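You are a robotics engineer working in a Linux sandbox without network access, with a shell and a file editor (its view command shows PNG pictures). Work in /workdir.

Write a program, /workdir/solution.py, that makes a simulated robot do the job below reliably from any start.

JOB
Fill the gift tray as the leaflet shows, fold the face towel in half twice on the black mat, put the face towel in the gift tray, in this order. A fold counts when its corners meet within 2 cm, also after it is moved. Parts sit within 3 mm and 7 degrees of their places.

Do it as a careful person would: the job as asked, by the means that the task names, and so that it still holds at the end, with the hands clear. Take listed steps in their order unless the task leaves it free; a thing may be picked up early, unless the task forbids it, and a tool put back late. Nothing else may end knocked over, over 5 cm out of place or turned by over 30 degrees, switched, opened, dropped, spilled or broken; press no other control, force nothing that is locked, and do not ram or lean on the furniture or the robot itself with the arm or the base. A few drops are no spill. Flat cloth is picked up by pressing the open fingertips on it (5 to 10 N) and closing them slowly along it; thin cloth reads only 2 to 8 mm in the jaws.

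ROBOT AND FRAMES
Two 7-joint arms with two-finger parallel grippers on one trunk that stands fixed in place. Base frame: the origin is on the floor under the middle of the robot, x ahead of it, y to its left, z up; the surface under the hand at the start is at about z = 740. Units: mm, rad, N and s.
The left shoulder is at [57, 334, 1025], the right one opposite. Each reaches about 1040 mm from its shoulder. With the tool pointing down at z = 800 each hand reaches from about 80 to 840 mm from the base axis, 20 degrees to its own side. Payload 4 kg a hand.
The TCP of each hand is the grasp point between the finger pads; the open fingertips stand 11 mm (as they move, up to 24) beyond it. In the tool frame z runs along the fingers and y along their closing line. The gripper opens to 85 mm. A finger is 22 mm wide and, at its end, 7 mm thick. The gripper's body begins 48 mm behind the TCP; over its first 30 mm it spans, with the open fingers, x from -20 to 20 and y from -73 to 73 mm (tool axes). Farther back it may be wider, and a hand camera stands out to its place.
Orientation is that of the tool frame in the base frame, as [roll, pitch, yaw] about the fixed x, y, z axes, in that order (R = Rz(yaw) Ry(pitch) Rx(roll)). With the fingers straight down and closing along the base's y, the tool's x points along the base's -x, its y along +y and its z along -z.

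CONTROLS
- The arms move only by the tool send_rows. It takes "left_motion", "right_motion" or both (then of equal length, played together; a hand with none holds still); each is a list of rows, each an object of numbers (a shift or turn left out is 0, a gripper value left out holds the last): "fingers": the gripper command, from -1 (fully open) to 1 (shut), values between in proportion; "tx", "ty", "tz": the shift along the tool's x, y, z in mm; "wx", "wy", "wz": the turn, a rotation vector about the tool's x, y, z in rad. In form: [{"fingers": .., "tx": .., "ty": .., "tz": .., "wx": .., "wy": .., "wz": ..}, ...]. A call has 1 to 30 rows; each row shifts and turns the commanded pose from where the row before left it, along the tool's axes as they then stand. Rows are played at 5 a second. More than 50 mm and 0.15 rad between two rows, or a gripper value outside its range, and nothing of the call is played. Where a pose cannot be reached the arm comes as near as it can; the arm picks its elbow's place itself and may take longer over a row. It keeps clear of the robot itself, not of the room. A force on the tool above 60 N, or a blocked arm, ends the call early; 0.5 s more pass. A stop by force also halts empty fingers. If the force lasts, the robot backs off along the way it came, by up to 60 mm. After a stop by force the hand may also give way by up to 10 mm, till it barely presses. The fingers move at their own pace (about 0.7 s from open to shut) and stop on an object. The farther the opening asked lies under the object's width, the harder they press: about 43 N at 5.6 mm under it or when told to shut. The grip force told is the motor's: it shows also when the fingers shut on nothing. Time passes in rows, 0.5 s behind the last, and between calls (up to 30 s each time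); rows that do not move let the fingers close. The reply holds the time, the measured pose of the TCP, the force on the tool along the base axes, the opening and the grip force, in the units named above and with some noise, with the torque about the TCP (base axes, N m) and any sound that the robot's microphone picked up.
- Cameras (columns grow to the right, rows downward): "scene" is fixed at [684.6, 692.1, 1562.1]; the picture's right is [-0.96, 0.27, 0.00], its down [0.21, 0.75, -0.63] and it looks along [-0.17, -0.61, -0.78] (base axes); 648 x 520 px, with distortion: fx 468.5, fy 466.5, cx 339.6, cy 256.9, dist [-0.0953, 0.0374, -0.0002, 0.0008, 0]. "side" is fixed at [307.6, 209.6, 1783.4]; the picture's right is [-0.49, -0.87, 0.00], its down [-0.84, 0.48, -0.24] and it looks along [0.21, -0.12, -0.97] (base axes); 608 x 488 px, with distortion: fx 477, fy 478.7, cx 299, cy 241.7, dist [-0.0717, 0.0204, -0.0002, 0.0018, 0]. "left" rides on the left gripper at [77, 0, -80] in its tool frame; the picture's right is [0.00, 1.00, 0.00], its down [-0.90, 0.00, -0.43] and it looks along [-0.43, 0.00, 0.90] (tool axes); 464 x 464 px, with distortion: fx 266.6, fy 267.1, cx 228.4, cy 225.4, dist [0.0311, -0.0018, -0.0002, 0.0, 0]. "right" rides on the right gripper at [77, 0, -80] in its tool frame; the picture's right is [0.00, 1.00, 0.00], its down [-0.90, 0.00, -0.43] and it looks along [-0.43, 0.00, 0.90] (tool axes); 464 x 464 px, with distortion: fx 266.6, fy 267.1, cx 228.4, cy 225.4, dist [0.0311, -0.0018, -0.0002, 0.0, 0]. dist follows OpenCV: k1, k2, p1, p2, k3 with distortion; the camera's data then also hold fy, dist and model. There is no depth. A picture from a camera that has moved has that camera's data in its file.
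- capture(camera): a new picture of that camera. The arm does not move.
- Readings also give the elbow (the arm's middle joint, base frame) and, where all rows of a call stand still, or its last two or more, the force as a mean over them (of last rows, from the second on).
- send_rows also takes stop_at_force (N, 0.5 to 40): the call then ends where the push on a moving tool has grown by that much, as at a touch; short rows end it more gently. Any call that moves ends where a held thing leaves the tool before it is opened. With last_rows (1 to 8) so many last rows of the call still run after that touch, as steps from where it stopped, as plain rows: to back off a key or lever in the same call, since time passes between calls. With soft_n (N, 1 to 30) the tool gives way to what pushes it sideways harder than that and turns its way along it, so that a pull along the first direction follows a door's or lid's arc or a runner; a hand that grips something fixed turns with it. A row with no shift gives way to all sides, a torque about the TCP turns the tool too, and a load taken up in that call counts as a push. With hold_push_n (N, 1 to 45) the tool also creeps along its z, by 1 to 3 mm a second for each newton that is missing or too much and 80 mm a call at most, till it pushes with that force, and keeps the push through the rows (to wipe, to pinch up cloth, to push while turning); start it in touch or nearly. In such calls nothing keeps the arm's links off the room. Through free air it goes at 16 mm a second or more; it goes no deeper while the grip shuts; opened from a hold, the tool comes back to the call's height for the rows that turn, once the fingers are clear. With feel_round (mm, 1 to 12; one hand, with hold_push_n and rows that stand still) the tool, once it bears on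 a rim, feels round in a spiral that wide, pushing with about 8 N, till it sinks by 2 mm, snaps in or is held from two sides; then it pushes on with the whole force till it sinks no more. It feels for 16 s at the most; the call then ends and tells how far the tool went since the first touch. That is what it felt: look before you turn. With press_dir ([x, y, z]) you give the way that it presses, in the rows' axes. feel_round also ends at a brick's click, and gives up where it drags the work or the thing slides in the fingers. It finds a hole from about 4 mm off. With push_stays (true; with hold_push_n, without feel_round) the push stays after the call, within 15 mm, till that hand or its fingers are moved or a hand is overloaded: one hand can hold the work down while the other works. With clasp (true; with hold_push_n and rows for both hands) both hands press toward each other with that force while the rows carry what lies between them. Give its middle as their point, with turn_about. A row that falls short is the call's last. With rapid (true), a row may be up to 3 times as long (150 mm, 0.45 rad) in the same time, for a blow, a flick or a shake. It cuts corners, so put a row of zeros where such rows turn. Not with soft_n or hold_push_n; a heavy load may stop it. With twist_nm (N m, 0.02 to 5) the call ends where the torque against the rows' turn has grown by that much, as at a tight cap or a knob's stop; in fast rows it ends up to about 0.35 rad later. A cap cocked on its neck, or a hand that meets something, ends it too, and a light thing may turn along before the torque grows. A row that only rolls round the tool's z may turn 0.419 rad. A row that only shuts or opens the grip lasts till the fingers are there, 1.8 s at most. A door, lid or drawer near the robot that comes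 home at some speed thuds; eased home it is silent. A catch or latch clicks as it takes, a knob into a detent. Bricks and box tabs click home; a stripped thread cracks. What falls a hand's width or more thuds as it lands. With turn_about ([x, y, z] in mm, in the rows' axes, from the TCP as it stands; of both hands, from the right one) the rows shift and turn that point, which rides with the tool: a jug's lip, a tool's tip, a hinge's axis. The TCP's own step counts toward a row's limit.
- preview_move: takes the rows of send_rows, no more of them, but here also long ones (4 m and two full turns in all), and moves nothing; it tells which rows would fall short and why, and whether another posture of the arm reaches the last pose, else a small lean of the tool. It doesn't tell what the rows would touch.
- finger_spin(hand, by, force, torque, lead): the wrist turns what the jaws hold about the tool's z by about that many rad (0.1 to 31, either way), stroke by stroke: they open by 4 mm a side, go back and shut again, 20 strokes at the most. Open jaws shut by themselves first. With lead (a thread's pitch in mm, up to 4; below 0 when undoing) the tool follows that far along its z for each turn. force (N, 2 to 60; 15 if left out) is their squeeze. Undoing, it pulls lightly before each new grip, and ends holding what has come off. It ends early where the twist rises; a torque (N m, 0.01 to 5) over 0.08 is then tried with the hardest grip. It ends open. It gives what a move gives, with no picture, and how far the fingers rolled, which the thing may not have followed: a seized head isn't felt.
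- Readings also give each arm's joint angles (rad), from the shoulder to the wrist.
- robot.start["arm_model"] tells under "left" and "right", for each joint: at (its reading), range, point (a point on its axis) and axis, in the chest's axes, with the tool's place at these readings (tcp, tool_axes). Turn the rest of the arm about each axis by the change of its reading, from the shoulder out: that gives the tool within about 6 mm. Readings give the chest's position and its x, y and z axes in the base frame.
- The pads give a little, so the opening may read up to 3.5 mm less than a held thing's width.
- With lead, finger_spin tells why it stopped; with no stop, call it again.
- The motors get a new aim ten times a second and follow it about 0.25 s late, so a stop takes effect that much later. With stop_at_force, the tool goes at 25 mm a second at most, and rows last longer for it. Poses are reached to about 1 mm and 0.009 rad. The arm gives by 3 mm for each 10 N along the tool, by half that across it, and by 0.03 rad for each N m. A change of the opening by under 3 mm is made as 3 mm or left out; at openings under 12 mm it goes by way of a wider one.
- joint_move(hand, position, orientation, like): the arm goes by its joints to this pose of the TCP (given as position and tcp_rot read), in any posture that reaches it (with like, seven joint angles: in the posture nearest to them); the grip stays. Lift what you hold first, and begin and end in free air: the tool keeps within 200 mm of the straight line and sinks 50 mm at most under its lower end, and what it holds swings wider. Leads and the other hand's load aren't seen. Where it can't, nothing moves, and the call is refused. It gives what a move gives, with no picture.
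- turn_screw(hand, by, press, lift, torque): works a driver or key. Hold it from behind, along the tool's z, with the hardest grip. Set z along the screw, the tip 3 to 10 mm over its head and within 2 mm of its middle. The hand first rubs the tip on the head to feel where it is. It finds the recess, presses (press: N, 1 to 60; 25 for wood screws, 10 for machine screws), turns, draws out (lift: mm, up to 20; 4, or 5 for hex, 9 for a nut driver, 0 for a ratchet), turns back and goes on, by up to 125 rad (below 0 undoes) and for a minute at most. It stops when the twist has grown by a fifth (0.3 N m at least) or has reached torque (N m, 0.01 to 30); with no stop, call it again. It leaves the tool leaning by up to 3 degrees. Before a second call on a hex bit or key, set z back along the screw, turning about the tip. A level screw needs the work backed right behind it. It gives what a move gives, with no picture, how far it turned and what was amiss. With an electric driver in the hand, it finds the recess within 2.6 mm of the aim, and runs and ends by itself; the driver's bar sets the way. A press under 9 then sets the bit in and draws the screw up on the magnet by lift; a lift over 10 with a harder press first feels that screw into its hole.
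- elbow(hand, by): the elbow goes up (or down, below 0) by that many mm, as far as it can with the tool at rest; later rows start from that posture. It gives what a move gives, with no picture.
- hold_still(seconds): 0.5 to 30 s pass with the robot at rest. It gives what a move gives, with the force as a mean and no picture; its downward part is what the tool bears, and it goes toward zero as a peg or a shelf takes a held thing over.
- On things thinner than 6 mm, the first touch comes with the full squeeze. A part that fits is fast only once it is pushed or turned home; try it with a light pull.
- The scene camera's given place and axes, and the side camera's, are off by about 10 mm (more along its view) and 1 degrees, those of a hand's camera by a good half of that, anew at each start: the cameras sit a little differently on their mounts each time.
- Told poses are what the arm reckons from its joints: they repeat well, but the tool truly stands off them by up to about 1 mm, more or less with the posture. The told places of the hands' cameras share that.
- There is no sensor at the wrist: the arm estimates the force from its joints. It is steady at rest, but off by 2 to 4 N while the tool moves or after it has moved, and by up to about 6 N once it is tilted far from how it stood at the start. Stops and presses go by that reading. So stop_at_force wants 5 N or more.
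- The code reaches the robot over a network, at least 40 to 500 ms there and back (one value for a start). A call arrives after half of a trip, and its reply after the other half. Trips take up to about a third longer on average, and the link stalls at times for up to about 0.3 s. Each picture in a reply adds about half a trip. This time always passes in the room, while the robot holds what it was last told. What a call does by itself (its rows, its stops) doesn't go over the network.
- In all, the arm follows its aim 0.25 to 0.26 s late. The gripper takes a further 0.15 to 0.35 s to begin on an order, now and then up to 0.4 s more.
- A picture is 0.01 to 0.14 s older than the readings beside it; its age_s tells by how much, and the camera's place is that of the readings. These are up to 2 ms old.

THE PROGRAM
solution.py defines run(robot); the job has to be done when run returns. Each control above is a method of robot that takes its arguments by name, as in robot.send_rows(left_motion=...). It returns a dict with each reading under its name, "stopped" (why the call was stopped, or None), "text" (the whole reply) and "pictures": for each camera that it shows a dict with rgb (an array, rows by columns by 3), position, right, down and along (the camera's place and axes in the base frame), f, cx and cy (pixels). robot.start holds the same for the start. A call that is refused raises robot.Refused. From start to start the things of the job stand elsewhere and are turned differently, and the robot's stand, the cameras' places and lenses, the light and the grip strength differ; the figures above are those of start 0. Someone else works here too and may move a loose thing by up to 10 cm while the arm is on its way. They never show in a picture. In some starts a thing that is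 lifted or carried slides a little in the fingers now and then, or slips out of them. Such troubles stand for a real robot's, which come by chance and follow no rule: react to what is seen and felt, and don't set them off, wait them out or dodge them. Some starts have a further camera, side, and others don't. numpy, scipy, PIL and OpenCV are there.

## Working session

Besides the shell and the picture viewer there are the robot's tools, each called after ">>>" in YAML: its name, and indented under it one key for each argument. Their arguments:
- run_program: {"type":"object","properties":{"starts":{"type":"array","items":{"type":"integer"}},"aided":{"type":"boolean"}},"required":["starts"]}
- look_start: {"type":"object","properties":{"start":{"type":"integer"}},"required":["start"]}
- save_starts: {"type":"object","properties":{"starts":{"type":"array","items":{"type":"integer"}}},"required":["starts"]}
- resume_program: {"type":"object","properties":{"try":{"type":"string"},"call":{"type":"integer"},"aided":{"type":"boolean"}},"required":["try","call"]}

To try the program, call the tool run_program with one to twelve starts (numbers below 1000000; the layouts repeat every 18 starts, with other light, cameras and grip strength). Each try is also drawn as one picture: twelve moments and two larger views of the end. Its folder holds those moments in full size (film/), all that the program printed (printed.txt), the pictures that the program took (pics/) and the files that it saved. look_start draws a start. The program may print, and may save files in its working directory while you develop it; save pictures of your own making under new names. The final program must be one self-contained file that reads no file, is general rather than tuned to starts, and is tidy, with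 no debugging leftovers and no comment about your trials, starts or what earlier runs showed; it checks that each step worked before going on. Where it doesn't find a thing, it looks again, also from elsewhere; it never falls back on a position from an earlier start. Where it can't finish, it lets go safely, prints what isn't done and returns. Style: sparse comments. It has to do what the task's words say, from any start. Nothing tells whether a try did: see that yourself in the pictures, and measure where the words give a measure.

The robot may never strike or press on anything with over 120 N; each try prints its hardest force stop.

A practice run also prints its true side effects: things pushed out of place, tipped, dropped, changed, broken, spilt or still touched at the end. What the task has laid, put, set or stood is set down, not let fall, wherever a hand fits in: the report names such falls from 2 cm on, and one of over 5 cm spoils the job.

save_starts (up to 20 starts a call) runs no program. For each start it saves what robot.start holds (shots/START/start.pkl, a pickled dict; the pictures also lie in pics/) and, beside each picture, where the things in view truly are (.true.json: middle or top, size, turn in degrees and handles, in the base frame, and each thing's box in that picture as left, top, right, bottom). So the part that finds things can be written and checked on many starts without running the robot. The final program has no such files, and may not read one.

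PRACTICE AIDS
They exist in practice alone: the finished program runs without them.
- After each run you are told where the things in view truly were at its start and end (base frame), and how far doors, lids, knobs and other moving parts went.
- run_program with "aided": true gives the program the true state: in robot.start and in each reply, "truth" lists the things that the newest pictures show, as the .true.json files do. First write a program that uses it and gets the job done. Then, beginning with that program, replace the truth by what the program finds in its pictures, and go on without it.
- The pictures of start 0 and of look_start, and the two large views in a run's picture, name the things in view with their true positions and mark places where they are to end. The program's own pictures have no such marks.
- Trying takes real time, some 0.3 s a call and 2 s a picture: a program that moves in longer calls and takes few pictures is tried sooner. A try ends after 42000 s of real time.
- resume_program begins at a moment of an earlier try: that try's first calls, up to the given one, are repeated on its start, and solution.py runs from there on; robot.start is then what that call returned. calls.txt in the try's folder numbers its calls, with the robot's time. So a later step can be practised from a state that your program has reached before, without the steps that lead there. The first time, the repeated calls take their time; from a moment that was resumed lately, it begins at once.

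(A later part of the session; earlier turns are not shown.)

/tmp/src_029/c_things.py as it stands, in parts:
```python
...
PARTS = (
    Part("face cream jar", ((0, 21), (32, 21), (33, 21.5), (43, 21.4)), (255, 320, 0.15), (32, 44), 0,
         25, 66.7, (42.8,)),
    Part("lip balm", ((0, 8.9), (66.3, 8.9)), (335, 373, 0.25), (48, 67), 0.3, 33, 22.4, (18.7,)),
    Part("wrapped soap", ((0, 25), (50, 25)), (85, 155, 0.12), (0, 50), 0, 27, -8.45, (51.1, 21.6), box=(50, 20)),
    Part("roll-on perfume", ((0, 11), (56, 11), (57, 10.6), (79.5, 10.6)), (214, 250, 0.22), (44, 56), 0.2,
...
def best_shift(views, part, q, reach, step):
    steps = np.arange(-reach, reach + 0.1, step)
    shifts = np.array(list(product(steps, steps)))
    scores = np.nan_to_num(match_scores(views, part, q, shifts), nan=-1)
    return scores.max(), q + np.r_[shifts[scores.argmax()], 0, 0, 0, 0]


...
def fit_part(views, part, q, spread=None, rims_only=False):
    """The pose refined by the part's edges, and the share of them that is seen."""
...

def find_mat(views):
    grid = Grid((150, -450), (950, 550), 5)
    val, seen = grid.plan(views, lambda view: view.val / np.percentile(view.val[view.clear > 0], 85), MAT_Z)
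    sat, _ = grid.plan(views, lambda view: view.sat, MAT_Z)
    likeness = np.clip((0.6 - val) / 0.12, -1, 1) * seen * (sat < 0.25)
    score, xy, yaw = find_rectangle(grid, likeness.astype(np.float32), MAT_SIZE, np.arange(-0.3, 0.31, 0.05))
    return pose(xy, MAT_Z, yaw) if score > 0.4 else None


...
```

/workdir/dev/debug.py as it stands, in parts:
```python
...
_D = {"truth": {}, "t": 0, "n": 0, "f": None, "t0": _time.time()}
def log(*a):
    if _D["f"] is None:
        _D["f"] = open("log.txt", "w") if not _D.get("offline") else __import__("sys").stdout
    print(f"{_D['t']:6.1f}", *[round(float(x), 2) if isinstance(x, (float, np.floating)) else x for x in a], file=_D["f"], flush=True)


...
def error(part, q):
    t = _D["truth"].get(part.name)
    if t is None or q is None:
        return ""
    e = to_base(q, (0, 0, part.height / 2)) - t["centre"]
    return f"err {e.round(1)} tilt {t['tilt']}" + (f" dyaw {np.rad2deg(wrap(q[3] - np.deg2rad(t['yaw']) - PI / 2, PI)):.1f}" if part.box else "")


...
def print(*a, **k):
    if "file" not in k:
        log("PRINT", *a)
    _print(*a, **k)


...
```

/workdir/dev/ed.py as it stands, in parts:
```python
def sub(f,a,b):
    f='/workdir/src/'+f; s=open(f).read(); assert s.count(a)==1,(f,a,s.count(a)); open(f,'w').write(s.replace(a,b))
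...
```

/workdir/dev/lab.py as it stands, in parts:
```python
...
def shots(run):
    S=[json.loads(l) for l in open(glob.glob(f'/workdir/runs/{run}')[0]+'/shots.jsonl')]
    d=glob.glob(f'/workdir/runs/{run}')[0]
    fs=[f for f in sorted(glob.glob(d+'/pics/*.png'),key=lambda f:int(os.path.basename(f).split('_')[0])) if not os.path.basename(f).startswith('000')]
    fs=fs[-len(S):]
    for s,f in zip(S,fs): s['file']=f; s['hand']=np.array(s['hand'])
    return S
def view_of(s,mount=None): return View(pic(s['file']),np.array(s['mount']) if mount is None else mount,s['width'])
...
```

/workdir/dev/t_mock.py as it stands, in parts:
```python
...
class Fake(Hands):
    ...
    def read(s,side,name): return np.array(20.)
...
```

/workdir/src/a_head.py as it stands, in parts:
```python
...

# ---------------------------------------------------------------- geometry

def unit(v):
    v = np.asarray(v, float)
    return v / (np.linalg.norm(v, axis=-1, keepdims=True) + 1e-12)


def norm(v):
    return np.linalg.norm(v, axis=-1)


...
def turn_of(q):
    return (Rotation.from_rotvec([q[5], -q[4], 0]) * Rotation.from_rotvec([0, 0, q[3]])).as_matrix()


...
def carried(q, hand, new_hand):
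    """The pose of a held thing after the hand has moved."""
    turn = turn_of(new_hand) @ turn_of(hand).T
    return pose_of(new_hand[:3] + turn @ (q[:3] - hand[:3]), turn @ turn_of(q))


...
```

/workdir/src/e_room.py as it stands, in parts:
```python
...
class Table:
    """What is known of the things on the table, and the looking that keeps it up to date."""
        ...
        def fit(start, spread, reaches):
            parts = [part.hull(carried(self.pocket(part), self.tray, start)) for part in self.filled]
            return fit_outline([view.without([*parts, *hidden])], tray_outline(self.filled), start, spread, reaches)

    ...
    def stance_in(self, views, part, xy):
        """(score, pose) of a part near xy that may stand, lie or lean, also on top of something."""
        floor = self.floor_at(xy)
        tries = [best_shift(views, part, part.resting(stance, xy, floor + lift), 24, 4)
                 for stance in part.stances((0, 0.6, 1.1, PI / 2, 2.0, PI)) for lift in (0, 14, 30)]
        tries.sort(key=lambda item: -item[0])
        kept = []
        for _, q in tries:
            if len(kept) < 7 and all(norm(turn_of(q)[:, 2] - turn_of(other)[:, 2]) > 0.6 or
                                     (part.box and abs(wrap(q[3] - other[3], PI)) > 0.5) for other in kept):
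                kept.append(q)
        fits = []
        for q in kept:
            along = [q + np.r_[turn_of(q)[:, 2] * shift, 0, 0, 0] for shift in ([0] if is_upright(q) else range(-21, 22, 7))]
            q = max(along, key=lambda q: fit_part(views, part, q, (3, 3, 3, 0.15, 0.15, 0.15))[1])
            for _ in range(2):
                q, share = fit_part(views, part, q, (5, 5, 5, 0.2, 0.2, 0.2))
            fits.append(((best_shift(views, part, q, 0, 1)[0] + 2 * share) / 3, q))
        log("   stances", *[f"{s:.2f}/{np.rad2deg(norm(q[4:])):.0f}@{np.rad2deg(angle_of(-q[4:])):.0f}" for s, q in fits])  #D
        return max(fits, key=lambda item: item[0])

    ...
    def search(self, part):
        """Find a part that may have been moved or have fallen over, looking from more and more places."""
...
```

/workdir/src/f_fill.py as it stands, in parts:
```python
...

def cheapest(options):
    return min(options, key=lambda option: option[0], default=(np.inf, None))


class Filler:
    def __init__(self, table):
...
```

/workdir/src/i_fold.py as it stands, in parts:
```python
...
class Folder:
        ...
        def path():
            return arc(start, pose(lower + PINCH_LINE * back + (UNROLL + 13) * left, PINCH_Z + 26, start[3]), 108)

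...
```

```bash
cd /workdir && ls runs | tail -30 && grep -v "^ *[0-9.]* tray\|spot" runs/030_start27/log.txt | cut -c1-220 | sed -n 1,140p
```

```text
029_start0
029_start1
029_start10
029_start13
029_start14
029_start15
029_start17
029_start2
029_start4
029_start5
029_start7
029_start9
030_start19
030_start21
030_start23
030_start24
030_start25
030_start26
030_start27
030_start29
030_start30
030_start33
030_start34
030_start35
031_start23
032_start23
033_start23
034_start23
035_start23
036_start23
  16.8 calibrated [424.92  29.78 742.     0.    -0.     0.  ] [ 443.96 -301.5   770.      3.1     0.      0.  ] 0.95 0.86 [  0.36  -0.76 -12.02  -0.     0.01  -0.  ] [-5.06 -1.15  8.62  0.   -0.01  0.  ]
  29.3 relay face cream jar 4.81 ('left', array([434.17, 268.99, 781.57,   1.05,  -0.  ,  -0.  ]), 0.0)
  40.4 measure left face cream jar 0.98 0.73 0.98 [433.45 269.5  740.    -0.     0.    -0.  ] err [-1.6  0.5 -0.5] tilt 0
  47.5    took 42.5 39.9
  53.2    down [-0.62  0.22  0.03 -0.    0.   -0.  ]
  67.2 measure right face cream jar 0.97 0.66 0.96 [332.24 -29.8  742.     0.     0.    -0.  ] err [ 1.2  0.2 -0.5] tilt 0
  76.1    took 42.8 39.9
  79.7    held err [ 1.2  0.  -0.3] tilt 0
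  86.5    in [ 0.25 -0.   -0.08  0.    0.    0.  ] [0.  0.  1.6]
  90.1    sits 0.77 0.37 err [ 0.2 -0.6 -0.3] tilt 0
  93.6 relay lip balm 4.99 ('left', array([337.31, 302.91, 783.87,   0.79,  -0.  ,  -0.  ]), 0.0)
 104.1 measure left lip balm 0.96 0.57 0.96 [338.26 305.44 740.     0.    -0.     0.  ] err [-0.7  0.4  0.2] tilt 0
 113.5    took 17.6 39.6
 119.2    down [-0.62  0.32 -0.67 -0.    0.    0.  ]
 132.6 measure right lip balm 0.95 0.76 0.96 [332.59 -29.64 742.    -0.01   0.    -0.  ] err [0.6 0.4 0.2] tilt 0
 141.5    took 18.0 39.4
 144.4 STOP stopped in row 11 (right hand): the held thing left the tool; the commanded pose is now the measured one
 144.4 TEXT heard: thud
 144.4 PRINT lip balm: it slipped out of the fingers
 148.1   sighting 0.74 [ 365.65 -141.15] err [-0.4 -5.2 -0.1] tilt 90
 161.5    stances 0.75/89@-89 0.74/91@91 0.28/55@133 0.21/69@2 0.23/57@-138 0.17/61@-177 0.21/84@-46
 161.5 examine lip balm [ 365.65 -141.15] 0.75 [ 364.95 -103.77  752.84   -0.     -0.02    1.55] err [-0.6 -0.9  2.4] tilt 90
 161.5 relay lip balm 48.14 ('right', array([ 365.6 , -150.57,  769.38,   -1.56,   -0.01,    0.9 ]), np.float64(1.5525718494778429))
 182.2 measure right lip balm 0.96 0.68 0.97 [ 365.34 -102.54  752.56   -0.     -0.04    1.6 ] err [0.2 0.3 0.6] tilt 90
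 191.8    took 17.6 40.1
 198.5 STOP stopped in row 12 (right hand): the held thing left the tool; the commanded pose is now the measured one
 198.5 TEXT heard: thud
 198.5 PRINT lip balm: it slipped out of the fingers
 202.9   sighting 0.44 [426.41 -76.7 ] err [-8.6 17.3 -0.1] tilt 90
 216.2    stances 0.75/90@115 0.77/90@-64 0.39/37@140 0.04/67@-112 0.19/62@0 0.23/62@-155 0.10/89@159
 216.2 examine lip balm [426.41 -76.7 ] 0.77 [420.08 -64.68 752.61   0.39  -0.68   1.41] err [-0.5 -0.5  1.7] tilt 90
 216.2 relay lip balm 48.21 ('right', array([ 440.79, -107.49,  769.07,   -1.12,   -0.4 ,    0.82]), np.float64(1.5680209154177336))
 237.3 measure right lip balm 0.97 0.71 0.97 [420.2  -64.27 751.09   0.39  -0.68   1.42] err [-0.5 -0.2 -0.1] tilt 90
 245.6    took 18.0 40.0
 253.7    down [ 0.38  0.07 -0.58  0.   -0.   -0.  ]
 266.2 measure right lip balm 0.97 0.71 0.97 [332.12 -28.86 742.     1.57  -0.    -0.  ] err [1.1 0.1 0.1] tilt 0
 275.2    took 18.0 39.9
 278.8    held err [ 0.2 -0.8  0.4] tilt 0
 286.6    in [-0.07 -0.66  0.09 -0.   -0.    0.  ] [-0.6 -1.3  1.9]
 290.2    sits 0.67 0.0 err [0.9 0.2 0.4] tilt 0
 303.2 measure right wrapped soap 0.98 0.67 0.98 [234.51  43.18 740.     1.67   0.     0.  ] err [ 0.5  0.2 -0. ] tilt 0 dyaw -0.1
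 312.3    took 50.0 39.4
 315.2 STOP stopped in row 12 (right hand): the held thing left the tool; the commanded pose is now the measured one
 315.2 TEXT heard: thud
 315.2 PRINT wrapped soap: it slipped out of the fingers
 318.6   sighting 0.75 [ 276.84 -119.34] err [-3.2 -0.3  0. ] tilt 0 dyaw -3.0
 332.0    stances 0.79/1@39 0.44/57@141 0.29/62@-24 0.40/8@-21 0.37/71@57 0.27/62@27 0.30/66@-120
 332.0 examine wrapped soap [ 276.84 -119.34] 0.79 [ 279.06 -119.39  743.47    0.84   -0.02   -0.01] err [-0.6 -0.1  1.5] tilt 0 dyaw 0.4
 350.3 measure right wrapped soap 0.98 0.8 0.99 [ 280.08 -118.6   742.      0.82    0.     -0.  ] err [ 0.1  0.4 -0. ] tilt 0 dyaw -1.0
 357.2    took 50.0 40.0
 360.0    held err [1.2 1.  0.1] tilt 0 dyaw -0.7
 367.7    in [ 0.15  0.11 -0.23  0.   -0.   -0.  ] [-0.9 -1.3  0.6]
 371.2    sits 0.8 0.0 err [ 0.4 -0.   0.2] tilt 0 dyaw -0.4
 374.6 relay roll-on perfume 4.87 ('left', array([587.45, 323.86, 785.18,   1.31,  -0.  ,  -0.  ]), 0.0)
 385.3 measure left roll-on perfume 0.67 0.54 0.64 [585.32 323.89 740.    -0.    -0.     0.  ] err [-0.7  0.9 -0.2] tilt 0
 395.9    took 21.6 39.6
 402.2    down [ 0.88 -0.48  1.22  0.   -0.   -0.  ]
 415.6 measure right roll-on perfume 0.68 0.62 0.6 [320.62 -19.57 742.     0.01  -0.    -0.  ] err [ 0.6  0.4 -0.3] tilt 0
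 424.8    took 21.6 40.3
 427.9 STOP stopped in row 13 (right hand): the held thing left the tool; the commanded pose is now the measured one
 427.9 PRINT roll-on perfume: it slipped out of the fingers
 431.9   sighting 0.43 [ 326.19 -159.  ] err [  0.2  10.  -15. ] tilt 66
 445.4    stances 0.42/67@-80 0.20/92@109 0.31/1@-167 0.04/87@154 0.24/112@-69 0.10/93@65 0.04/88@23
 445.4 examine roll-on perfume [ 326.19 -159.  ] 0.42 [ 316.73 -120.35  747.74    0.39   -0.21    1.15] err [-2.8 12.7 -4.6] tilt 66
 456.8   sighting 0.36 [ 323.19 -147.  ] err [ -2.8  22.  -15. ] tilt 66
 456.8   sighting 0.36 [ 323.3  -143.71] err [ -2.7  25.3 -15. ] tilt 66
 461.5   sighting 0.47 [ 320.3  -143.71] err [ -5.7  25.3 -15. ] tilt 66
 461.5   sighting 0.26 [ 331.26 -141.2 ] err [ 5.3 27.8 13.8] tilt 66
 483.4    stances 0.34/83@109 0.37/65@-70 0.23/2@-147 0.08/93@68 0.24/112@-69 0.15/91@20 0.16/84@175
 483.4 examine roll-on perfume [ 331.26 -141.2 ] 0.37 [ 317.35 -134.68  752.71    0.39   -0.39    1.06] err [3.8 0.6 1.7] tilt 66
 500.3   sighting 0.36 [ 319.98 -169.11] err [ -6.   -0.1 -15. ] tilt 66
 500.3   sighting 0.3 [ 331.26 -141.2 ] err [ 5.3 27.8 13.8] tilt 66
 500.3   sighting 0.24 [ 334.59 -174.07] err [ 8.6 -5.1 11.8] tilt 66
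 508.1   sighting 0.35 [ 319.98 -172.11] err [ -6.   -3.1 -15. ] tilt 66
 508.1   sighting 0.3 [ 316.59 -174.07] err [ -9.4  -5.1 -17. ] tilt 66
 508.1   sighting 0.28 [ 334.43 -142.07] err [ 8.4 26.9 13.8] tilt 66
 513.3   sighting 0.41 [ 433.05 -468.99] err [ 107.1 -300.    11.8] tilt 66
 526.9    stances 0.50/6@88 0.22/90@19 0.11/91@69 0.08/88@-140 0.13/89@-23 0.06/93@-179 0.19/93@-90
 526.9 examine roll-on perfume [ 433.05 -468.99] 0.5 [ 422.88 -505.94  739.57    0.     -0.     -0.1 ] err [  97.  -333.1   11.1] tilt 66
 526.9 relay roll-on perfume inf ('left', array([ 423.01, -502.09,  785.18,   -1.05,   -0.3 ,    0.52]), 0.0)
 526.9 PRINT roll-on perfume: neither hand can get at it
 543.0   sighting 0.58 [ 423.01 -502.09] err [  97.  -333.1   11.8] tilt 66
 553.6    stances 0.45/6@73 0.25/96@42 0.11/91@1 0.04/93@153 0.15/86@90 0.20/98@-43 0.06/91@-158
 553.6 examine roll-on perfume [ 423.01 -502.09] 0.45 [ 422.63 -506.5   737.91    0.     -0.03   -0.09] err [  97.8 -333.8    9.5] tilt 66
 553.6   sighting 0.2 [ 329.1  -158.85] err [  3.1  10.1 -15. ] tilt 66
 566.6   sighting 0.49 [ 423.01 -496.09] err [  97.  -327.1   11.8] tilt 66
 566.6   sighting 0.24 [ 323.1  -146.85] err [ -2.9  22.1 -15. ] tilt 66
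 566.6   sighting 0.2 [ 323.27 -143.75] err [ -2.7  25.3 -15. ] tilt 66
 571.4   sighting 0.53 [ 423.01 -496.09] err [  97.  -327.1   11.8] tilt 66
 571.4   sighting 0.36 [ 320.27 -143.75] err [ -5.7  25.3 -15. ] tilt 66
 593.3    stances 0.23/89@109 0.41/81@-75 0.33/2@-111 0.10/89@68 0.06/90@156 0.02/92@25 0.10/91@-162
 593.3 examine roll-on perfume [ 320.27 -143.75] 0.41 [ 315.58 -126.07  758.17    0.39   -0.36    1.36] err [-0.3  5.  -3.4] tilt 66
 593.3   sighting 0.14 [ 331.3  -141.55] err [ 5.3 27.4 13.8] tilt 66
 610.5   sighting 0.17 [ 331.3  -141.55] err [ 5.3 27.4 13.8] tilt 66
 610.5   sighting 0.14 [ 334.64 -171.35] err [ 8.6 -2.4 11.8] tilt 66
 617.9   sighting 0.53 [ 423.01 -505.09] err [  97.  -336.1  -17. ] tilt 66
 617.9   sighting 0.44 [ 433.08 -468.43] err [ 107.1 -299.4   11.8] tilt 66
 629.3    stances 0.47/6@86 0.06/93@22 0.11/91@70 0.18/97@-133 0.19/87@-26 0.04/92@179 0.20/90@-91
 629.3 examine roll-on perfume [ 433.08 -468.43] 0.47 [ 422.67 -506.01  739.05   -0.     -0.01   -0.1 ] err [  96.9 -333.2   10.6] tilt 66
 629.3 relay roll-on perfume inf ('left', array([ 422.91, -502.19,  785.18,   -1.05,   -0.3 ,    0.52]), 0.0)
 629.3 PRINT roll-on perfume: neither hand can get at it
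 646.5   sighting 0.59 [ 422.91 -502.19] err [  96.9 -333.2   11.8] tilt 66
 657.2    stances 0.45/5@75 0.12/93@-0 0.01/86@45 0.06/87@180 0.08/86@116 0.05/94@-39 0.04/95@-137
 657.2 examine roll-on perfume [ 422.91 -502.19] 0.45 [ 422.59 -506.21  737.48    0.     -0.02   -0.09] err [  97.6 -333.7    9.1] tilt 66
 657.2 relay roll-on perfume inf ('left', array([ 423.56, -502.67,  785.18,   -1.05,   -0.3 ,    0.52]), 0.0)
 657.2 PRINT roll-on perfume: neither hand can get at it
 674.4   sighting 0.6 [ 423.56 -502.67] err [  97.6 -333.7   11.8] tilt 66
 685.0    stances 0.49/5@-27 0.20/88@1 0.06/84@45 0.28/93@-178 0.10/86@116 0.06/93@-135 0.06/92@-43
 685.0 examine roll-on perfume [ 423.56 -502.67] 0.49 [ 422.28 -505.97  737.41    0.     -0.07    0.04] err [  99.1 -338.4    9. ] tilt 66
 685.0 relay roll-on perfume inf ('left', array([ 425.08, -507.4 ,  785.18,   -1.05,   -0.3 ,    0.52]), 0.0)
 685.0 PRINT roll-on perfume: neither hand can get at it
 702.2   sighting 0.57 [ 422.08 -504.4 ] err [  96.1 -335.4   11.8] tilt 66
 712.8    stances 0.44/4@109 0.06/90@46 0.30/96@88 0.06/88@-156 0.03/84@3 0.29/86@155 0.09/90@-48
 712.8 examine roll-on perfume [ 422.08 -504.4 ] 0.44 [ 422.96 -506.53  737.99    0.      0.02   -0.06] err [  96.1 -335.     9.7] tilt 66
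 712.8   sighting 0.24 [ 326.28 -158.98] err [  0.3  10.  -15. ] tilt 66
 725.8   sighting 0.52 [ 422.08 -495.4 ] err [  96.1 -326.4   11.8] tilt 66
 725.8   sighting 0.23 [ 323.29 -144.08] err [ -2.7  24.9 -15. ] tilt 66
 725.8   sighting 0.21 [ 323.28 -146.98] err [ -2.7  22.  -15. ] tilt 66
 730.6   sighting 0.52 [ 422.08 -492.4 ] err [  96.1 -323.4   11.8] tilt 66
 730.6   sighting 0.36 [ 320.29 -144.08] err [ -5.7  24.9 -15. ] tilt 66
 752.7    stances 0.23/91@109 0.39/62@-66 0.32/4@-89 0.09/92@70 0.34/122@-66 0.07/93@156 0.04/96@25
 752.7 examine roll-on perfume [ 320.29 -144.08] 0.39 [ 316.96 -135.24  752.33    0.39   -0.44    0.98] err [5.3 1.9 3.3] tilt 66
 752.7   sighting 0.14 [ 331.69 -141.62] err [ 5.7 27.4 13.8] tilt 66
 769.5   sighting 0.25 [ 319.87 -168.72] err [ -6.1   0.3 -15. ] tilt 66
 797.2    stances 0.18/91@110 0.39/82@-74 0.32/2@-72 0.05/87@158 0.12/101@69 0.21/84@23 0.13/93@-161
 797.2 examine roll-on perfume [ 319.87 -168.72] 0.39 [ 314.2  -125.35  760.06    0.39   -0.39    1.37] err [-1.   5.8 -2.3] tilt 66
 797.2   sighting 0.16 [ 331.69 -141.62] err [ 5.7 27.4 13.8] tilt 66
 797.2   sighting 0.1 [ 332.11 -173.4 ] err [ 6.1 -4.4 11.8] tilt 66
 808.7   sighting 0.57 [ 422.08 -507.4 ] err [  96.1 -338.4  -17. ] tilt 66
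 808.7   sighting 0.31 [ 430.29 -467.98] err [ 104.3 -299.    11.8] tilt 66
 820.3    stances 0.40/4@-125 0.05/92@23 0.09/91@69 0.17/83@-20 0.04/93@179 0.25/86@-89 0.07/90@-138
 820.3 examine roll-on perfume [ 430.29 -467.98] 0.4 [ 422.46 -504.82  739.15   -0.      0.04    0.06] err [  94.8 -338.2   10.8] tilt 66
 820.3   sighting 0.25 [ 317.11 -173.4 ] err [ -8.9  -4.4 -17. ] tilt 66
 831.6   sighting 0.57 [ 422.08 -507.4 ] err [  96.1 -338.4  -17. ] tilt 66
 831.6   sighting 0.46 [ 433.29 -464.98] err [ 107.3 -296.    11.8] tilt 66
 831.6   sighting 0.17 [ 328.93 -166.  ] err [  2.9   3.  -15. ] tilt 66
 836.0   sighting 0.26 [ 323.22 -168.86] err [ -2.8   0.1 -15. ] tilt 66
 836.0   sighting 0.2 [ 328.83 -166.78] err [  2.8   2.2 -15. ] tilt 66
 843.4   sighting 0.58 [ 419.08 -495.4 ] err [  93.1 -326.4  -17. ] tilt 66
 843.4   sighting 0.49 [ 415.73 -464.71] err [  89.7 -295.7   11.8] tilt 66
```

```bash
cd /workdir && cat dev/lab.py dev/cyc.py dev/car.py; grep -h "measure right" runs/030_*/log.txt | sed 's/.*\[\([^]]*\)\] err.*/\1/' | awk '{print int($1), int($2)}' | sort -k2 -n | tail -22 | tr '\n' ';'
```

```text
import glob,json,os,pickle,sys,time
from itertools import combinations
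for _f in sorted(glob.glob('/workdir/src/*.py')): exec(open(_f).read())
exec(open('/workdir/dev/debug.py').read()); _D['offline']=True; print=_print
np.set_printoptions(precision=2,suppress=True,linewidth=200)
def pic(f):
    p=json.load(open(f[:-4]+'.json')); p['rgb']=cv2.imread(f)[...,::-1].copy(); return p
def views(run,side,mount,sel=None,**k):
    fs=[f for f in sorted(glob.glob(f'{run}/pics/*_{side}.png')) if not os.path.basename(f).startswith('000')]
    return [View(pic(f),mount,**k) for f in (fs if sel is None else [fs[i] for i in sel])]
def bgr(v): return (np.clip(v.rgb[...,::-1],0,1)*255).astype(np.uint8)
def sheet(ims,cols,name='a'):
    h=max(i.shape[0] for i in ims); w=max(i.shape[1] for i in ims)
    ims=[cv2.copyMakeBorder(i if i.ndim==3 else cv2.cvtColor(i,8),0,h-i.shape[0],0,w-i.shape[1],0) for i in ims]
    while len(ims)%cols: ims.append(np.zeros_like(ims[0]))
    cv2.imwrite(f'/workdir/view/{name}.png',np.vstack([np.hstack(ims[i:i+cols]) for i in range(0,len(ims),cols)]))
def true_tray(T):
    t=T['gift tray']; c=np.array(t['centre']); y=np.deg2rad(t['yaw'])+PI/2
    if heading(y)@(c[:2]-T['gift tray_top']['top'][:2])<0: y+=PI
    return pose(c[:2],c[2]+15,y)
def shots(run):
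    S=[json.loads(l) for l in open(glob.glob(f'/workdir/runs/{run}')[0]+'/shots.jsonl')]
    d=glob.glob(f'/workdir/runs/{run}')[0]
    fs=[f for f in sorted(glob.glob(d+'/pics/*.png'),key=lambda f:int(os.path.basename(f).split('_')[0])) if not os.path.basename(f).startswith('000')]
    fs=fs[-len(S):]
    for s,f in zip(S,fs): s['file']=f; s['hand']=np.array(s['hand'])
    return S
def view_of(s,mount=None): return View(pic(s['file']),np.array(s['mount']) if mount is None else mount,s['width'])
def rot(im): return cv2.rotate(im,cv2.ROTATE_180)
def tag(im,t): cv2.putText(im,t,(3,14),0,0.5,(0,0,255),1,cv2.LINE_AA); return im
def draw_outline(v,o,truth=None,size=464):
    k=size/464; im=cv2.resize(rot(bgr(v)),(size,size),interpolation=cv2.INTER_AREA)
    P=lambda xy,z=CLOTH_Z: np.round((463-v.project(flat(xy,z)))*k).astype(int)
    if o is not None:
      for p,s in zip(P(o.points[::2]),o.seen[::2]): cv2.circle(im,tuple(p),0,(0,160,0) if s else (255,0,255),-1)
      for c in o.corners():
        if c.flaw<9:
            p=P(c.place); cv2.line(im,tuple(p),tuple(P(c.place+c.inward*21)),(255,0,0),1); cv2.putText(im,f'{c.flaw:.1f}',tuple(p+[4,-4]),0,0.42,(255,255,0),1,cv2.LINE_AA)
    if truth and 'face towel' in truth:
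        for i,c in enumerate(truth['face towel']['own_corners']):
            p=P(np.array(c[:2]),c[2]); cv2.circle(im,tuple(p),3,(0,0,255),1); cv2.putText(im,'ABCD'[i],tuple(p+[-12,12]),0,0.4,(0,0,255),1,cv2.LINE_AA)
    return im
import re,glob,sys,json,numpy as np
run=sys.argv[1]; M=[];T=[];S=[]
tri=lambda l:np.array([list(map(int,m.split())) for m in re.findall(r'\((-?\d+ -?\d+ -?\d+)\)',l)])
f2=lambda a:' '.join('%3d,%3d'%tuple(p[:2]) for p in a)
def dims(l):
    m=re.search(r'\] ([\d.nan]+) \[(.*?)\]',l); return '%.0f/%s'%(float(m[1]),'/'.join('%.0f'%float(x) for x in m[2].split()))
for f in sorted(glob.glob(f'/workdir/runs/{run}_*/log.txt')):
    s=f.split('start')[-1].split('/')[0]; row='';laid=False
    for l in open(f):
        if ' STRIP ' in l:
            if row: print(row)
            a=tri(l); S.append(a); row=f"{s} {l.split()[0]:>6} {dims(l)} {f2(a)}"; laid=False
        elif '   laid' in l: laid=True
        elif 'pinch right' in l: w=re.search(r' w (\S+)',l)[1]
        elif 'hanging' in l: row+=f" | w{w}>{l.split()[2]}"
        elif ' PACKET ' in l:
            a=tri(l); (T if laid else M).append(a); row+=f" | {dims(l)} {f2(a)} ={l.split()[-1]}"
        elif 'out of bay' in l: row+=f" bay{float(l.split()[4]):.0f}"
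        elif 'corners do not meet' in l or 'hangs over' in l: row+=' REJ'
        elif 'DONE' in l: row+=' v'+l.split()[-1]
        elif 'POCKETS' in l: row+=' P'+l.split()[-1]
    if row: print(row)
for n,a in (('strip',S),('mat',M),('tray',T)):
    a=np.array(a); print(n,len(a),'median',np.median(a,0)[:,:2].tolist(),'sd',a.std(0)[:,:2].round(1).tolist())
import re,glob,sys
for f in sorted(glob.glob(f'/workdir/runs/{sys.argv[1]}*/log.txt')):
    L=open(f).read().split('\n')
    for i,l in enumerate(L):
        if '   pinched' in l:
            print('--',f.split('start')[-1].split('/')[0],l.split()[0])
            j=max(k for k in range(i) if ' PACKET ' in L[k])
            print('  mat    ',re.search(r'\[[ \d-]+\] \(.*',L[j])[0])
            for m in L[j+1:i+14]:
                if 'pinch right' in m: print('  ',m[10:100])
                for tag in ('pinched','hanging','laid','PACKET'):
                    if ' '+tag+' ' in m:
                        r=re.search(r'\[[ \d-]+\] \(.*',m); print('  %-7s'%tag,r and r[0])
                if 'pressed' in m: print('  ',m[10:100])
                if ' PACKET ' in m: break
470 -4;470 -4;234 43;343 89;617 119;393 142;394 142;394 142;395 142;395 142;520 205;303 208;395 211;395 212;448 214;298 219;428 222;349 234;355 244;448 245;346 258;457 258;
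```

```bash
cd /workdir && grep -v "^ *[0-9.]* tray\|spot\|sighting\|stances" runs/030_start27/log.txt | cut -c1-250 | awk '$1>850' | grep -v "neither\|relay roll-on perfume inf" | sed -n 1,60p
```

```text
 853.1 PRINT roll-on perfume: it is not to be seen
 873.3 examine roll-on perfume [ 422.08 -501.4 ] 0.47 [ 423.02 -506.59  737.55    0.     -0.02   -0.1 ] err [  97.9 -333.7    9.1] tilt 66
 900.4 examine roll-on perfume [ 423.91 -502.71] 0.46 [ 422.84 -506.64  737.14    0.     -0.04   -0.07] err [  98.3 -334.7    8.8] tilt 66
 927.8 examine roll-on perfume [ 424.31 -503.69] 0.47 [ 422.57 -506.31  737.76    0.     -0.07    0.04] err [  99.3 -338.8    9.4] tilt 66
 955.2 examine roll-on perfume [ 422.3  -501.85] 0.43 [ 423.41 -506.29  737.43    0.      0.08   -0.02] err [  94.1 -336.7    9. ] tilt 66
 973.9 examine roll-on perfume [ 326.2  -159.03] 0.4 [ 317.07 -134.82  751.86    0.39   -0.42    0.98] err [4.7 2.1 3. ] tilt 66
1017.6 examine roll-on perfume [ 332.05 -141.94] 0.28 [ 320.41 -151.24  766.66    0.39   -0.57    1.58] err [  7.7 -19.4  -5.8] tilt 66
1053.8 examine roll-on perfume [ 432.41 -465.45] 0.49 [ 421.41 -505.14  738.45    0.     -0.04   -0.07] err [  96.8 -333.4   10.1] tilt 66
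1081.1 examine roll-on perfume [ 419.83 -502.45] 0.47 [ 421.32 -505.12  736.32    0.     -0.08    0.04] err [  98.4 -337.8    7.9] tilt 66
1107.8 examine roll-on perfume [ 421.45 -503.8 ] 0.41 [ 422.09 -505.46  737.79   -0.      0.01    0.09] err [  95.7 -340.2    9.4] tilt 66
1147.5 examine roll-on perfume [ 319.15 -143.86] 0.44 [ 315.36 -111.34  743.29    0.39   -0.2     1.14] err [-4.3 21.8 -8.8] tilt 66
1182.9 examine roll-on perfume [ 432.31 -469.34] 0.45 [ 422.16 -505.54  739.53    0.     -0.     -0.09] err [  96.3 -332.8   11.1] tilt 66
1209.3 examine roll-on perfume [ 314.86 -173.78] 0.52 [ 318.1  -133.7   752.35    0.39   -0.27    1.18] err [ 0.5 -0.9 -1.6] tilt 66
1209.3 relay roll-on perfume 36.97 ('right', array([ 326.01, -167.93,  775.14,   -1.34,   -0.14,    0.59]), np.float64(1.2102365480278416))
1230.6 measure right roll-on perfume 0.72 0.69 0.66 [ 319.8  -133.47  751.13    0.39   -0.21    1.15] err [ 0.3 -0.5 -1.4] tilt 66
1240.8    took 22.0 39.8
1247.4    down [ 0.27 -0.35 -0.31  0.    0.    0.  ]
1258.3 measure right roll-on perfume 0.67 0.71 0.57 [320.31 -18.57 742.     0.82  -0.    -0.  ] err [ 0.3  0.4 -0.2] tilt 0
1267.0    took 21.6 39.4
1268.9 STOP stopped in row 8 (right hand): the held thing left the tool; the commanded pose is now the measured one
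1268.9 PRINT roll-on perfume: it slipped out of the fingers
1285.2 examine roll-on perfume [321.16 -72.42] 0.66 [322.21 -68.71 743.84  -0.    -0.01  -0.01] err [-0.5 -0.4  1.6] tilt 0
1305.7 measure right roll-on perfume 0.7 0.71 0.57 [323.5  -68.52 742.    -0.     0.    -0.  ] err [ 0.5 -0.5 -0.2] tilt 0
1312.2    took 21.6 39.8
1315.4    held err [ 1.  -0.8 -0.1] tilt 0
1322.1    in [-0.06 -0.24 -0.05 -0.   -0.    0.  ] [-0.6 -1.2  1. ]
1325.8    sits 0.78 0.46 err [ 0.9 -0.3 -0. ] tilt 0
1329.3 relay serum bottle 5.37 ('right', array([242.2 , 323.91, 791.29,   1.05,  -0.  ,  -0.  ]), 0.0)
1338.9 TEXT right hand out of reach, approached as far as the arm can: row 16 (row 16: the arm would meet the other arm; short by 40.0 mm and 0.017 rad)
1338.9 PRINT serum bottle: the right hand fell short of its aim
1354.7 TEXT right hand out of reach, approached as far as the arm can: row 5 (row 5: the arm would meet the other arm; short by 4.0 mm and 0.07 rad)
1355.7 TEXT right hand out of reach, approached as far as the arm can: row 1 (row 1: the arm would meet the other arm; short by 4.0 mm and 0.122 rad)
1355.7 PRINT serum bottle: the right hand fell short of its aim
1371.7 TEXT right hand out of reach, approached as far as the arm can: row 5 (row 5: the arm would meet the other arm; short by 3.0 mm and 0.052 rad)
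1372.7 TEXT right hand out of reach, approached as far as the arm can: row 1 (row 1: the arm would meet the other arm; short by 3.0 mm and 0.122 rad)
1372.7 PRINT serum bottle: the right hand fell short of its aim
1388.8 TEXT right hand out of reach, approached as far as the arm can: row 5 (row 5: the arm would meet the other arm; short by 4.0 mm and 0.087 rad)
1389.8 TEXT right hand out of reach, approached as far as the arm can: row 1 (row 1: the arm would meet the other arm; short by 3.0 mm and 0.122 rad)
1389.8 PRINT serum bottle: the right hand fell short of its aim
1404.5 TEXT right hand out of reach, approached as far as the arm can: row 6 (row 6: the arm would meet the other arm; short by 4.0 mm and 0.087 rad)
1405.5 TEXT right hand out of reach, approached as far as the arm can: row 1 (row 1: the arm would meet the other arm; short by 3.0 mm and 0.122 rad)
1405.5 PRINT serum bottle: the right hand fell short of its aim
1420.6 TEXT right hand out of reach, approached as far as the arm can: row 6 (row 6: the arm would meet the other arm; short by 6.0 mm and 0.122 rad)
1421.7 TEXT right hand out of reach, approached as far as the arm can: row 1 (row 1: the arm would meet the other arm; short by 4.0 mm and 0.122 rad)
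1421.7 PRINT serum bottle: the right hand fell short of its aim
1437.7 TEXT right hand out of reach, approached as far as the arm can: row 6 (row 6: the arm would meet the other arm; short by 6.0 mm and 0.122 rad)
1438.7 TEXT right hand out of reach, approached as far as the arm can: row 1 (row 1: the arm would meet the other arm; short by 4.0 mm and 0.122 rad)
1438.7 PRINT serum bottle: the right hand fell short of its aim
1454.4 TEXT right hand out of reach, approached as far as the arm can: row 7 (row 7: the arm would meet the other arm; short by 6.0 mm and 0.122 rad)
1455.5 TEXT right hand out of reach, approached as far as the arm can: row 1 (row 1: the arm would meet the other arm; short by 4.0 mm and 0.122 rad)
1455.5 PRINT serum bottle: the right hand fell short of its aim
1470.7 TEXT right hand out of reach, approached as far as the arm can: row 6 (row 6: the arm would meet the other arm; short by 6.0 mm and 0.122 rad)
1471.8 TEXT right hand out of reach, approached as far as the arm can: row 1 (row 1: the arm would meet the other arm; short by 3.0 mm and 0.105 rad)
1471.8 PRINT serum bottle: the right hand fell short of its aim
1488.8 TEXT right hand out of reach, approached as far as the arm can: row 7 (row 7: the arm would meet the other arm; short by 6.0 mm and 0.122 rad)
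1489.8 TEXT right hand out of reach, approached as far as the arm can: row 1 (row 1: the arm would meet the other arm; short by 3.0 mm and 0.105 rad)
1489.8 PRINT serum bottle: the right hand fell short of its aim
1504.5 TEXT right hand out of reach, approached as far as the arm can: row 5 (row 5: the arm would meet the other arm; short by 4.0 mm and 0.087 rad)
1505.5 TEXT right hand out of reach, approached as far as the arm can: row 1 (row 1: the arm would meet the other arm; short by 4.0 mm and 0.122 rad)
1505.5 PRINT serum bottle: the right hand fell short of its aim
```

```bash
cd /workdir && cat > dev/t_st.py <<'EOF'
exec(open('/workdir/dev/lab.py').read())
import re
def cases(pattern):
    for d in sorted(glob.glob(f'/workdir/runs/{pattern}')):
        if not os.path.exists(d+'/log.txt'): continue
        L=[l for l in open(d+'/log.txt') if ' examine ' in l]
        if not L: continue
        S=shots(os.path.basename(d))
        cal=[l for l in open(d+'/log.txt') if 'calibrated' in l]
        if not cal: continue
        m=re.findall(r'\[(.*?)\]',cal[-1])
        for l in L:
            t=float(l.split()[0]); name=re.search(r'examine (.*?) \[',l)[1]
            xy=np.array(re.search(r'\[(.*?)\]',l)[1].split(),float)
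            ss=[s for s in S if s['t']<=t+0.01 and s['side']!='scene'][-3:]
            yield d,t,next(p for p in PARTS if p.name==name),xy,ss,np.array(m[0].split(),float),np.array(m[1].split(),float)
if __name__=='__main__':
  for d,t,part,xy,ss,mat,tray in cases(sys.argv[1]):
    if len(sys.argv)>2 and not eval(sys.argv[2]): continue
    table=Table(None); table.mat,table.tray=mat,tray
    _D['truth']=ss[-1]['truth']; _D['t']=t
    t0=time.time(); score,q=table.stance_in([view_of(s) for s in ss],part,xy)
    print(d[-12:],t,part.name,round(score,2),error(part,q),'tilt',round(np.rad2deg(norm(q[4:]))),'%.1fs'%(time.time()-t0))
EOF
python dev/t_st.py 030_start27 "xy[1]>-300 or t<560"
```

```text
 161.5    stances 0.76/91@91 0.75/89@-89 0.20/63@134 0.29/70@9 0.41/37@-112 0.05/63@-164 0.19/94@-47
/030_start27 161.5 lip balm 0.76 err [-0.6 -0.9  2.4] tilt 90 tilt 91 6.5s
 216.2    stances 0.74/90@-64 0.74/90@115 0.22/64@-120 0.08/63@-1 0.20/63@159 0.24/62@-155 0.08/62@28
/030_start27 216.2 lip balm 0.74 err [-0.4 -0.5  1.9] tilt 90 tilt 90 6.7s
 332.0    stances 0.80/1@37 0.45/57@141 0.31/67@-24 0.40/10@-22 0.34/74@55 0.34/66@96 0.24/37@-105
/030_start27 332.0 wrapped soap 0.8 err [-0.5 -0.1  1.4] tilt 0 dyaw 0.5 tilt 1 5.7s
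 445.4    stances 0.36/93@108 0.46/82@-75 0.20/4@142 0.07/89@66 0.21/89@159 0.13/78@23 0.13/89@-156
/030_start27 445.4 roll-on perfume 0.46 err [-0.5  3.8 -2.1] tilt 66 tilt 82 7.3s
 483.4    stances 0.41/89@107 0.40/60@-67 0.32/5@-68 0.09/91@71 0.11/96@154 0.34/111@-67 0.01/88@-133
/030_start27 483.4 roll-on perfume 0.41 err [ -1.4  16.1 -12.3] tilt 66 tilt 89 7.2s
 526.9    stances 0.22/33@-34 0.08/63@-115 0.10/69@97 0.21/36@-157 0.10/114@92 0.12/114@-154 0.17/117@-21
/030_start27 526.9 roll-on perfume 0.22 err [  84.6 -323.8    3.5] tilt 66 tilt 33 8.7s
 553.6    stances 0.42/5@-88 0.17/91@-2 0.07/86@48 0.27/90@-180 0.30/92@91 0.27/88@-88 0.15/94@-135
/030_start27 553.6 roll-on perfume 0.42 err [  97.1 -340.1   10.2] tilt 66 tilt 5 7.6s
 593.3    stances 0.36/89@109 0.30/3@-81 0.45/81@-75 0.06/96@67 0.08/91@156 0.01/92@25 0.11/85@-135
/030_start27 593.3 roll-on perfume 0.45 err [-0.2  5.  -3.6] tilt 66 tilt 81 7.6s
 752.7    stances 0.24/91@109 0.44/84@-73 0.30/3@-148 0.08/89@155 0.06/90@66 0.03/98@26 0.06/90@-158
/030_start27 752.7 roll-on perfume 0.44 err [ 0.   4.8 -4.5] tilt 66 tilt 84 7.3s
 797.2    stances 0.36/92@110 0.37/84@-74 0.25/1@-53 0.11/96@67 0.07/93@156 0.03/86@23 0.21/65@-113
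/030_start27 797.2 roll-on perfume 0.37 err [ 2.6 -4.5 -2.3] tilt 66 tilt 84 7.1s
 973.9    stances 0.23/89@109 0.41/61@-67 0.09/93@67 0.26/4@-82 0.23/87@22 0.22/114@-68 0.23/92@154
/030_start27 973.9 roll-on perfume 0.41 err [4.3 2.  2.9] tilt 66 tilt 61 6.9s
1017.6    stances 0.38/88@107 0.38/61@-65 0.33/4@-60 0.22/92@156 0.35/111@-67 0.25/96@65 0.20/80@23
/030_start27 1017.6 roll-on perfume 0.38 err [5.3 2.2 2.6] tilt 66 tilt 61 6.6s
1147.5    stances 0.31/86@111 0.40/61@-66 0.30/3@-38 0.10/93@67 0.05/88@156 0.32/111@-69 0.19/91@-136
/030_start27 1147.5 roll-on perfume 0.4 err [5.2 1.8 3.1] tilt 66 tilt 61 6.8s
1209.3    stances 0.40/61@-68 0.21/90@112 0.34/108@-69 0.20/31@-103 0.08/93@66 0.10/29@-177 0.16/32@104
/030_start27 1209.3 roll-on perfume 0.4 err [4.  2.1 2.6] tilt 66 tilt 61 7.4s
1285.2    stances 0.66/1@50 0.15/67@149 0.15/101@-42 0.18/102@24 0.12/92@-161 0.17/57@112 0.13/94@-91
/030_start27 1285.2 roll-on perfume 0.66 err [-0.5 -0.4  1.5] tilt 0 tilt 1 6.5s
```

```bash
cd /workdir && python - <<'EOF'
exec(open('/workdir/dev/ed.py').read())
sub('src/c_things.py','''def find_mat(views):''','''def rated_fit(views, part, q):
    """(score, pose) of a part that may be turned in any way, fitted from q."""
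    for _ in range(2):
        q, share = fit_part(views, part, q, (5, 5, 5, 0.2, 0.2, 0.2))
    return (best_shift(views, part, q, 0, 1)[0] + 2 * share) / 3, q


def nudges(part, q):
    """Poses near q: slid along the part, lifted, and turned about its middle."""
    middle, axis = np.r_[part.middle(q), 0, 0, 0], turn_of(q)[:, 2]
    for sense in (1, -1):
        for change in (np.r_[8 * axis, 0, 0, 0], (0, 0, 5, 0, 0, 0), (0, 0, 0, 0.2, 0, 0),
                       np.r_[0, 0, 0, 0, 0.25 * unit(axis[:2])]):
            yield carried(q, middle, middle + np.multiply(change, sense))


def find_mat(views):''')
sub('src/e_room.py','''            for _ in range(2):
                q, share = fit_part(views, part, q, (5, 5, 5, 0.2, 0.2, 0.2))
            fits.append(((best_shift(views, part, q, 0, 1)[0] + 2 * share) / 3, q))
''','''            fits.append(rated_fit(views, part, q))
        for score, q in sorted(fits, key=lambda fit: -fit[0])[:2]:
            for _ in range(3):
                if 0.25 < score and max(fit[0] for fit in fits) < 0.6:
                    score, q = likeliest([(score, q)] + [rated_fit(views, part, near) for near in nudges(part, q)])
                    fits.append((score, q))
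''')
sub('src/e_room.py','''        return max(fits, key=lambda item: item[0])''','''        return likeliest(fits)''')
sub('src/a_head.py','''

# ---------------------------------------------------------------- geometry''','''

def likeliest(options):
    return max(options, key=lambda option: option[0])


def cheapest(options):
    return min(options, key=lambda option: option[0], default=(np.inf, None))


# ---------------------------------------------------------------- geometry''')
sub('src/f_fill.py','''def cheapest(options):
    return min(options, key=lambda option: option[0], default=(np.inf, None))


''','')
EOF
grep -n "key=lambda item: item\[0\]" src/*.py; python dev/t_st.py 030_start27 "xy[1]>-300 or t<720" | grep -v stances
```

```text
src/e_room.py:174:                            for stance in part.stances(tilts)), key=lambda item: item[0])
src/e_room.py:213:        return max(fits, key=lambda item: item[0])
src/f_fill.py:169:                       key=lambda item: item[0])
/030_start27 161.5 lip balm 0.76 err [-0.6 -0.9  2.4] tilt 90 tilt 91 5.9s
/030_start27 216.2 lip balm 0.74 err [-0.4 -0.5  1.9] tilt 90 tilt 90 6.4s
/030_start27 332.0 wrapped soap 0.8 err [-0.5 -0.1  1.4] tilt 0 dyaw 0.5 tilt 1 5.6s
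/030_start27 445.4 roll-on perfume 0.46 err [-0.5  3.8 -2.1] tilt 66 tilt 82 6.5s
/030_start27 483.4 roll-on perfume 0.41 err [ -1.4  16.1 -12.3] tilt 66 tilt 89 6.4s
/030_start27 526.9 roll-on perfume 0.22 err [  84.6 -323.8    3.5] tilt 66 tilt 33 6.9s
/030_start27 553.6 roll-on perfume 0.42 err [  97.1 -340.1   10.2] tilt 66 tilt 5 6.3s
/030_start27 593.3 roll-on perfume 0.45 err [-0.2  5.  -3.6] tilt 66 tilt 81 7.0s
/030_start27 629.3 roll-on perfume 0.23 err [  94.5 -341.9   -9.8] tilt 66 tilt 64 9.1s
/030_start27 657.2 roll-on perfume 0.48 err [  98.8 -338.3    8.8] tilt 66 tilt 5 7.6s
/030_start27 685.0 roll-on perfume 0.49 err [  99.  -338.4    9.3] tilt 66 tilt 4 7.5s
/030_start27 712.8 roll-on perfume 0.45 err [  96.  -335.     9.6] tilt 66 tilt 4 7.8s
/030_start27 752.7 roll-on perfume 0.44 err [ 0.   4.8 -4.5] tilt 66 tilt 84 8.0s
/030_start27 797.2 roll-on perfume 0.37 err [ 2.6 -4.5 -2.3] tilt 66 tilt 84 8.2s
/030_start27 973.9 roll-on perfume 0.41 err [4.3 2.  2.9] tilt 66 tilt 61 7.6s
/030_start27 1017.6 roll-on perfume 0.38 err [5.3 2.2 2.6] tilt 66 tilt 61 7.9s
/030_start27 1147.5 roll-on perfume 0.4 err [5.2 1.8 3.1] tilt 66 tilt 61 7.3s
/030_start27 1209.3 roll-on perfume 0.4 err [4.  2.1 2.6] tilt 66 tilt 61 8.6s
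/030_start27 1285.2 roll-on perfume 0.66 err [-0.5 -0.4  1.5] tilt 0 tilt 1 8.3sTraceback (most recent call last):
  File "<stdin>", line 2, in <module>
  File "<string>", line 2, in sub
FileNotFoundError: [Errno 2] No such file or directory: '/workdir/src/src/c_things.py'
```

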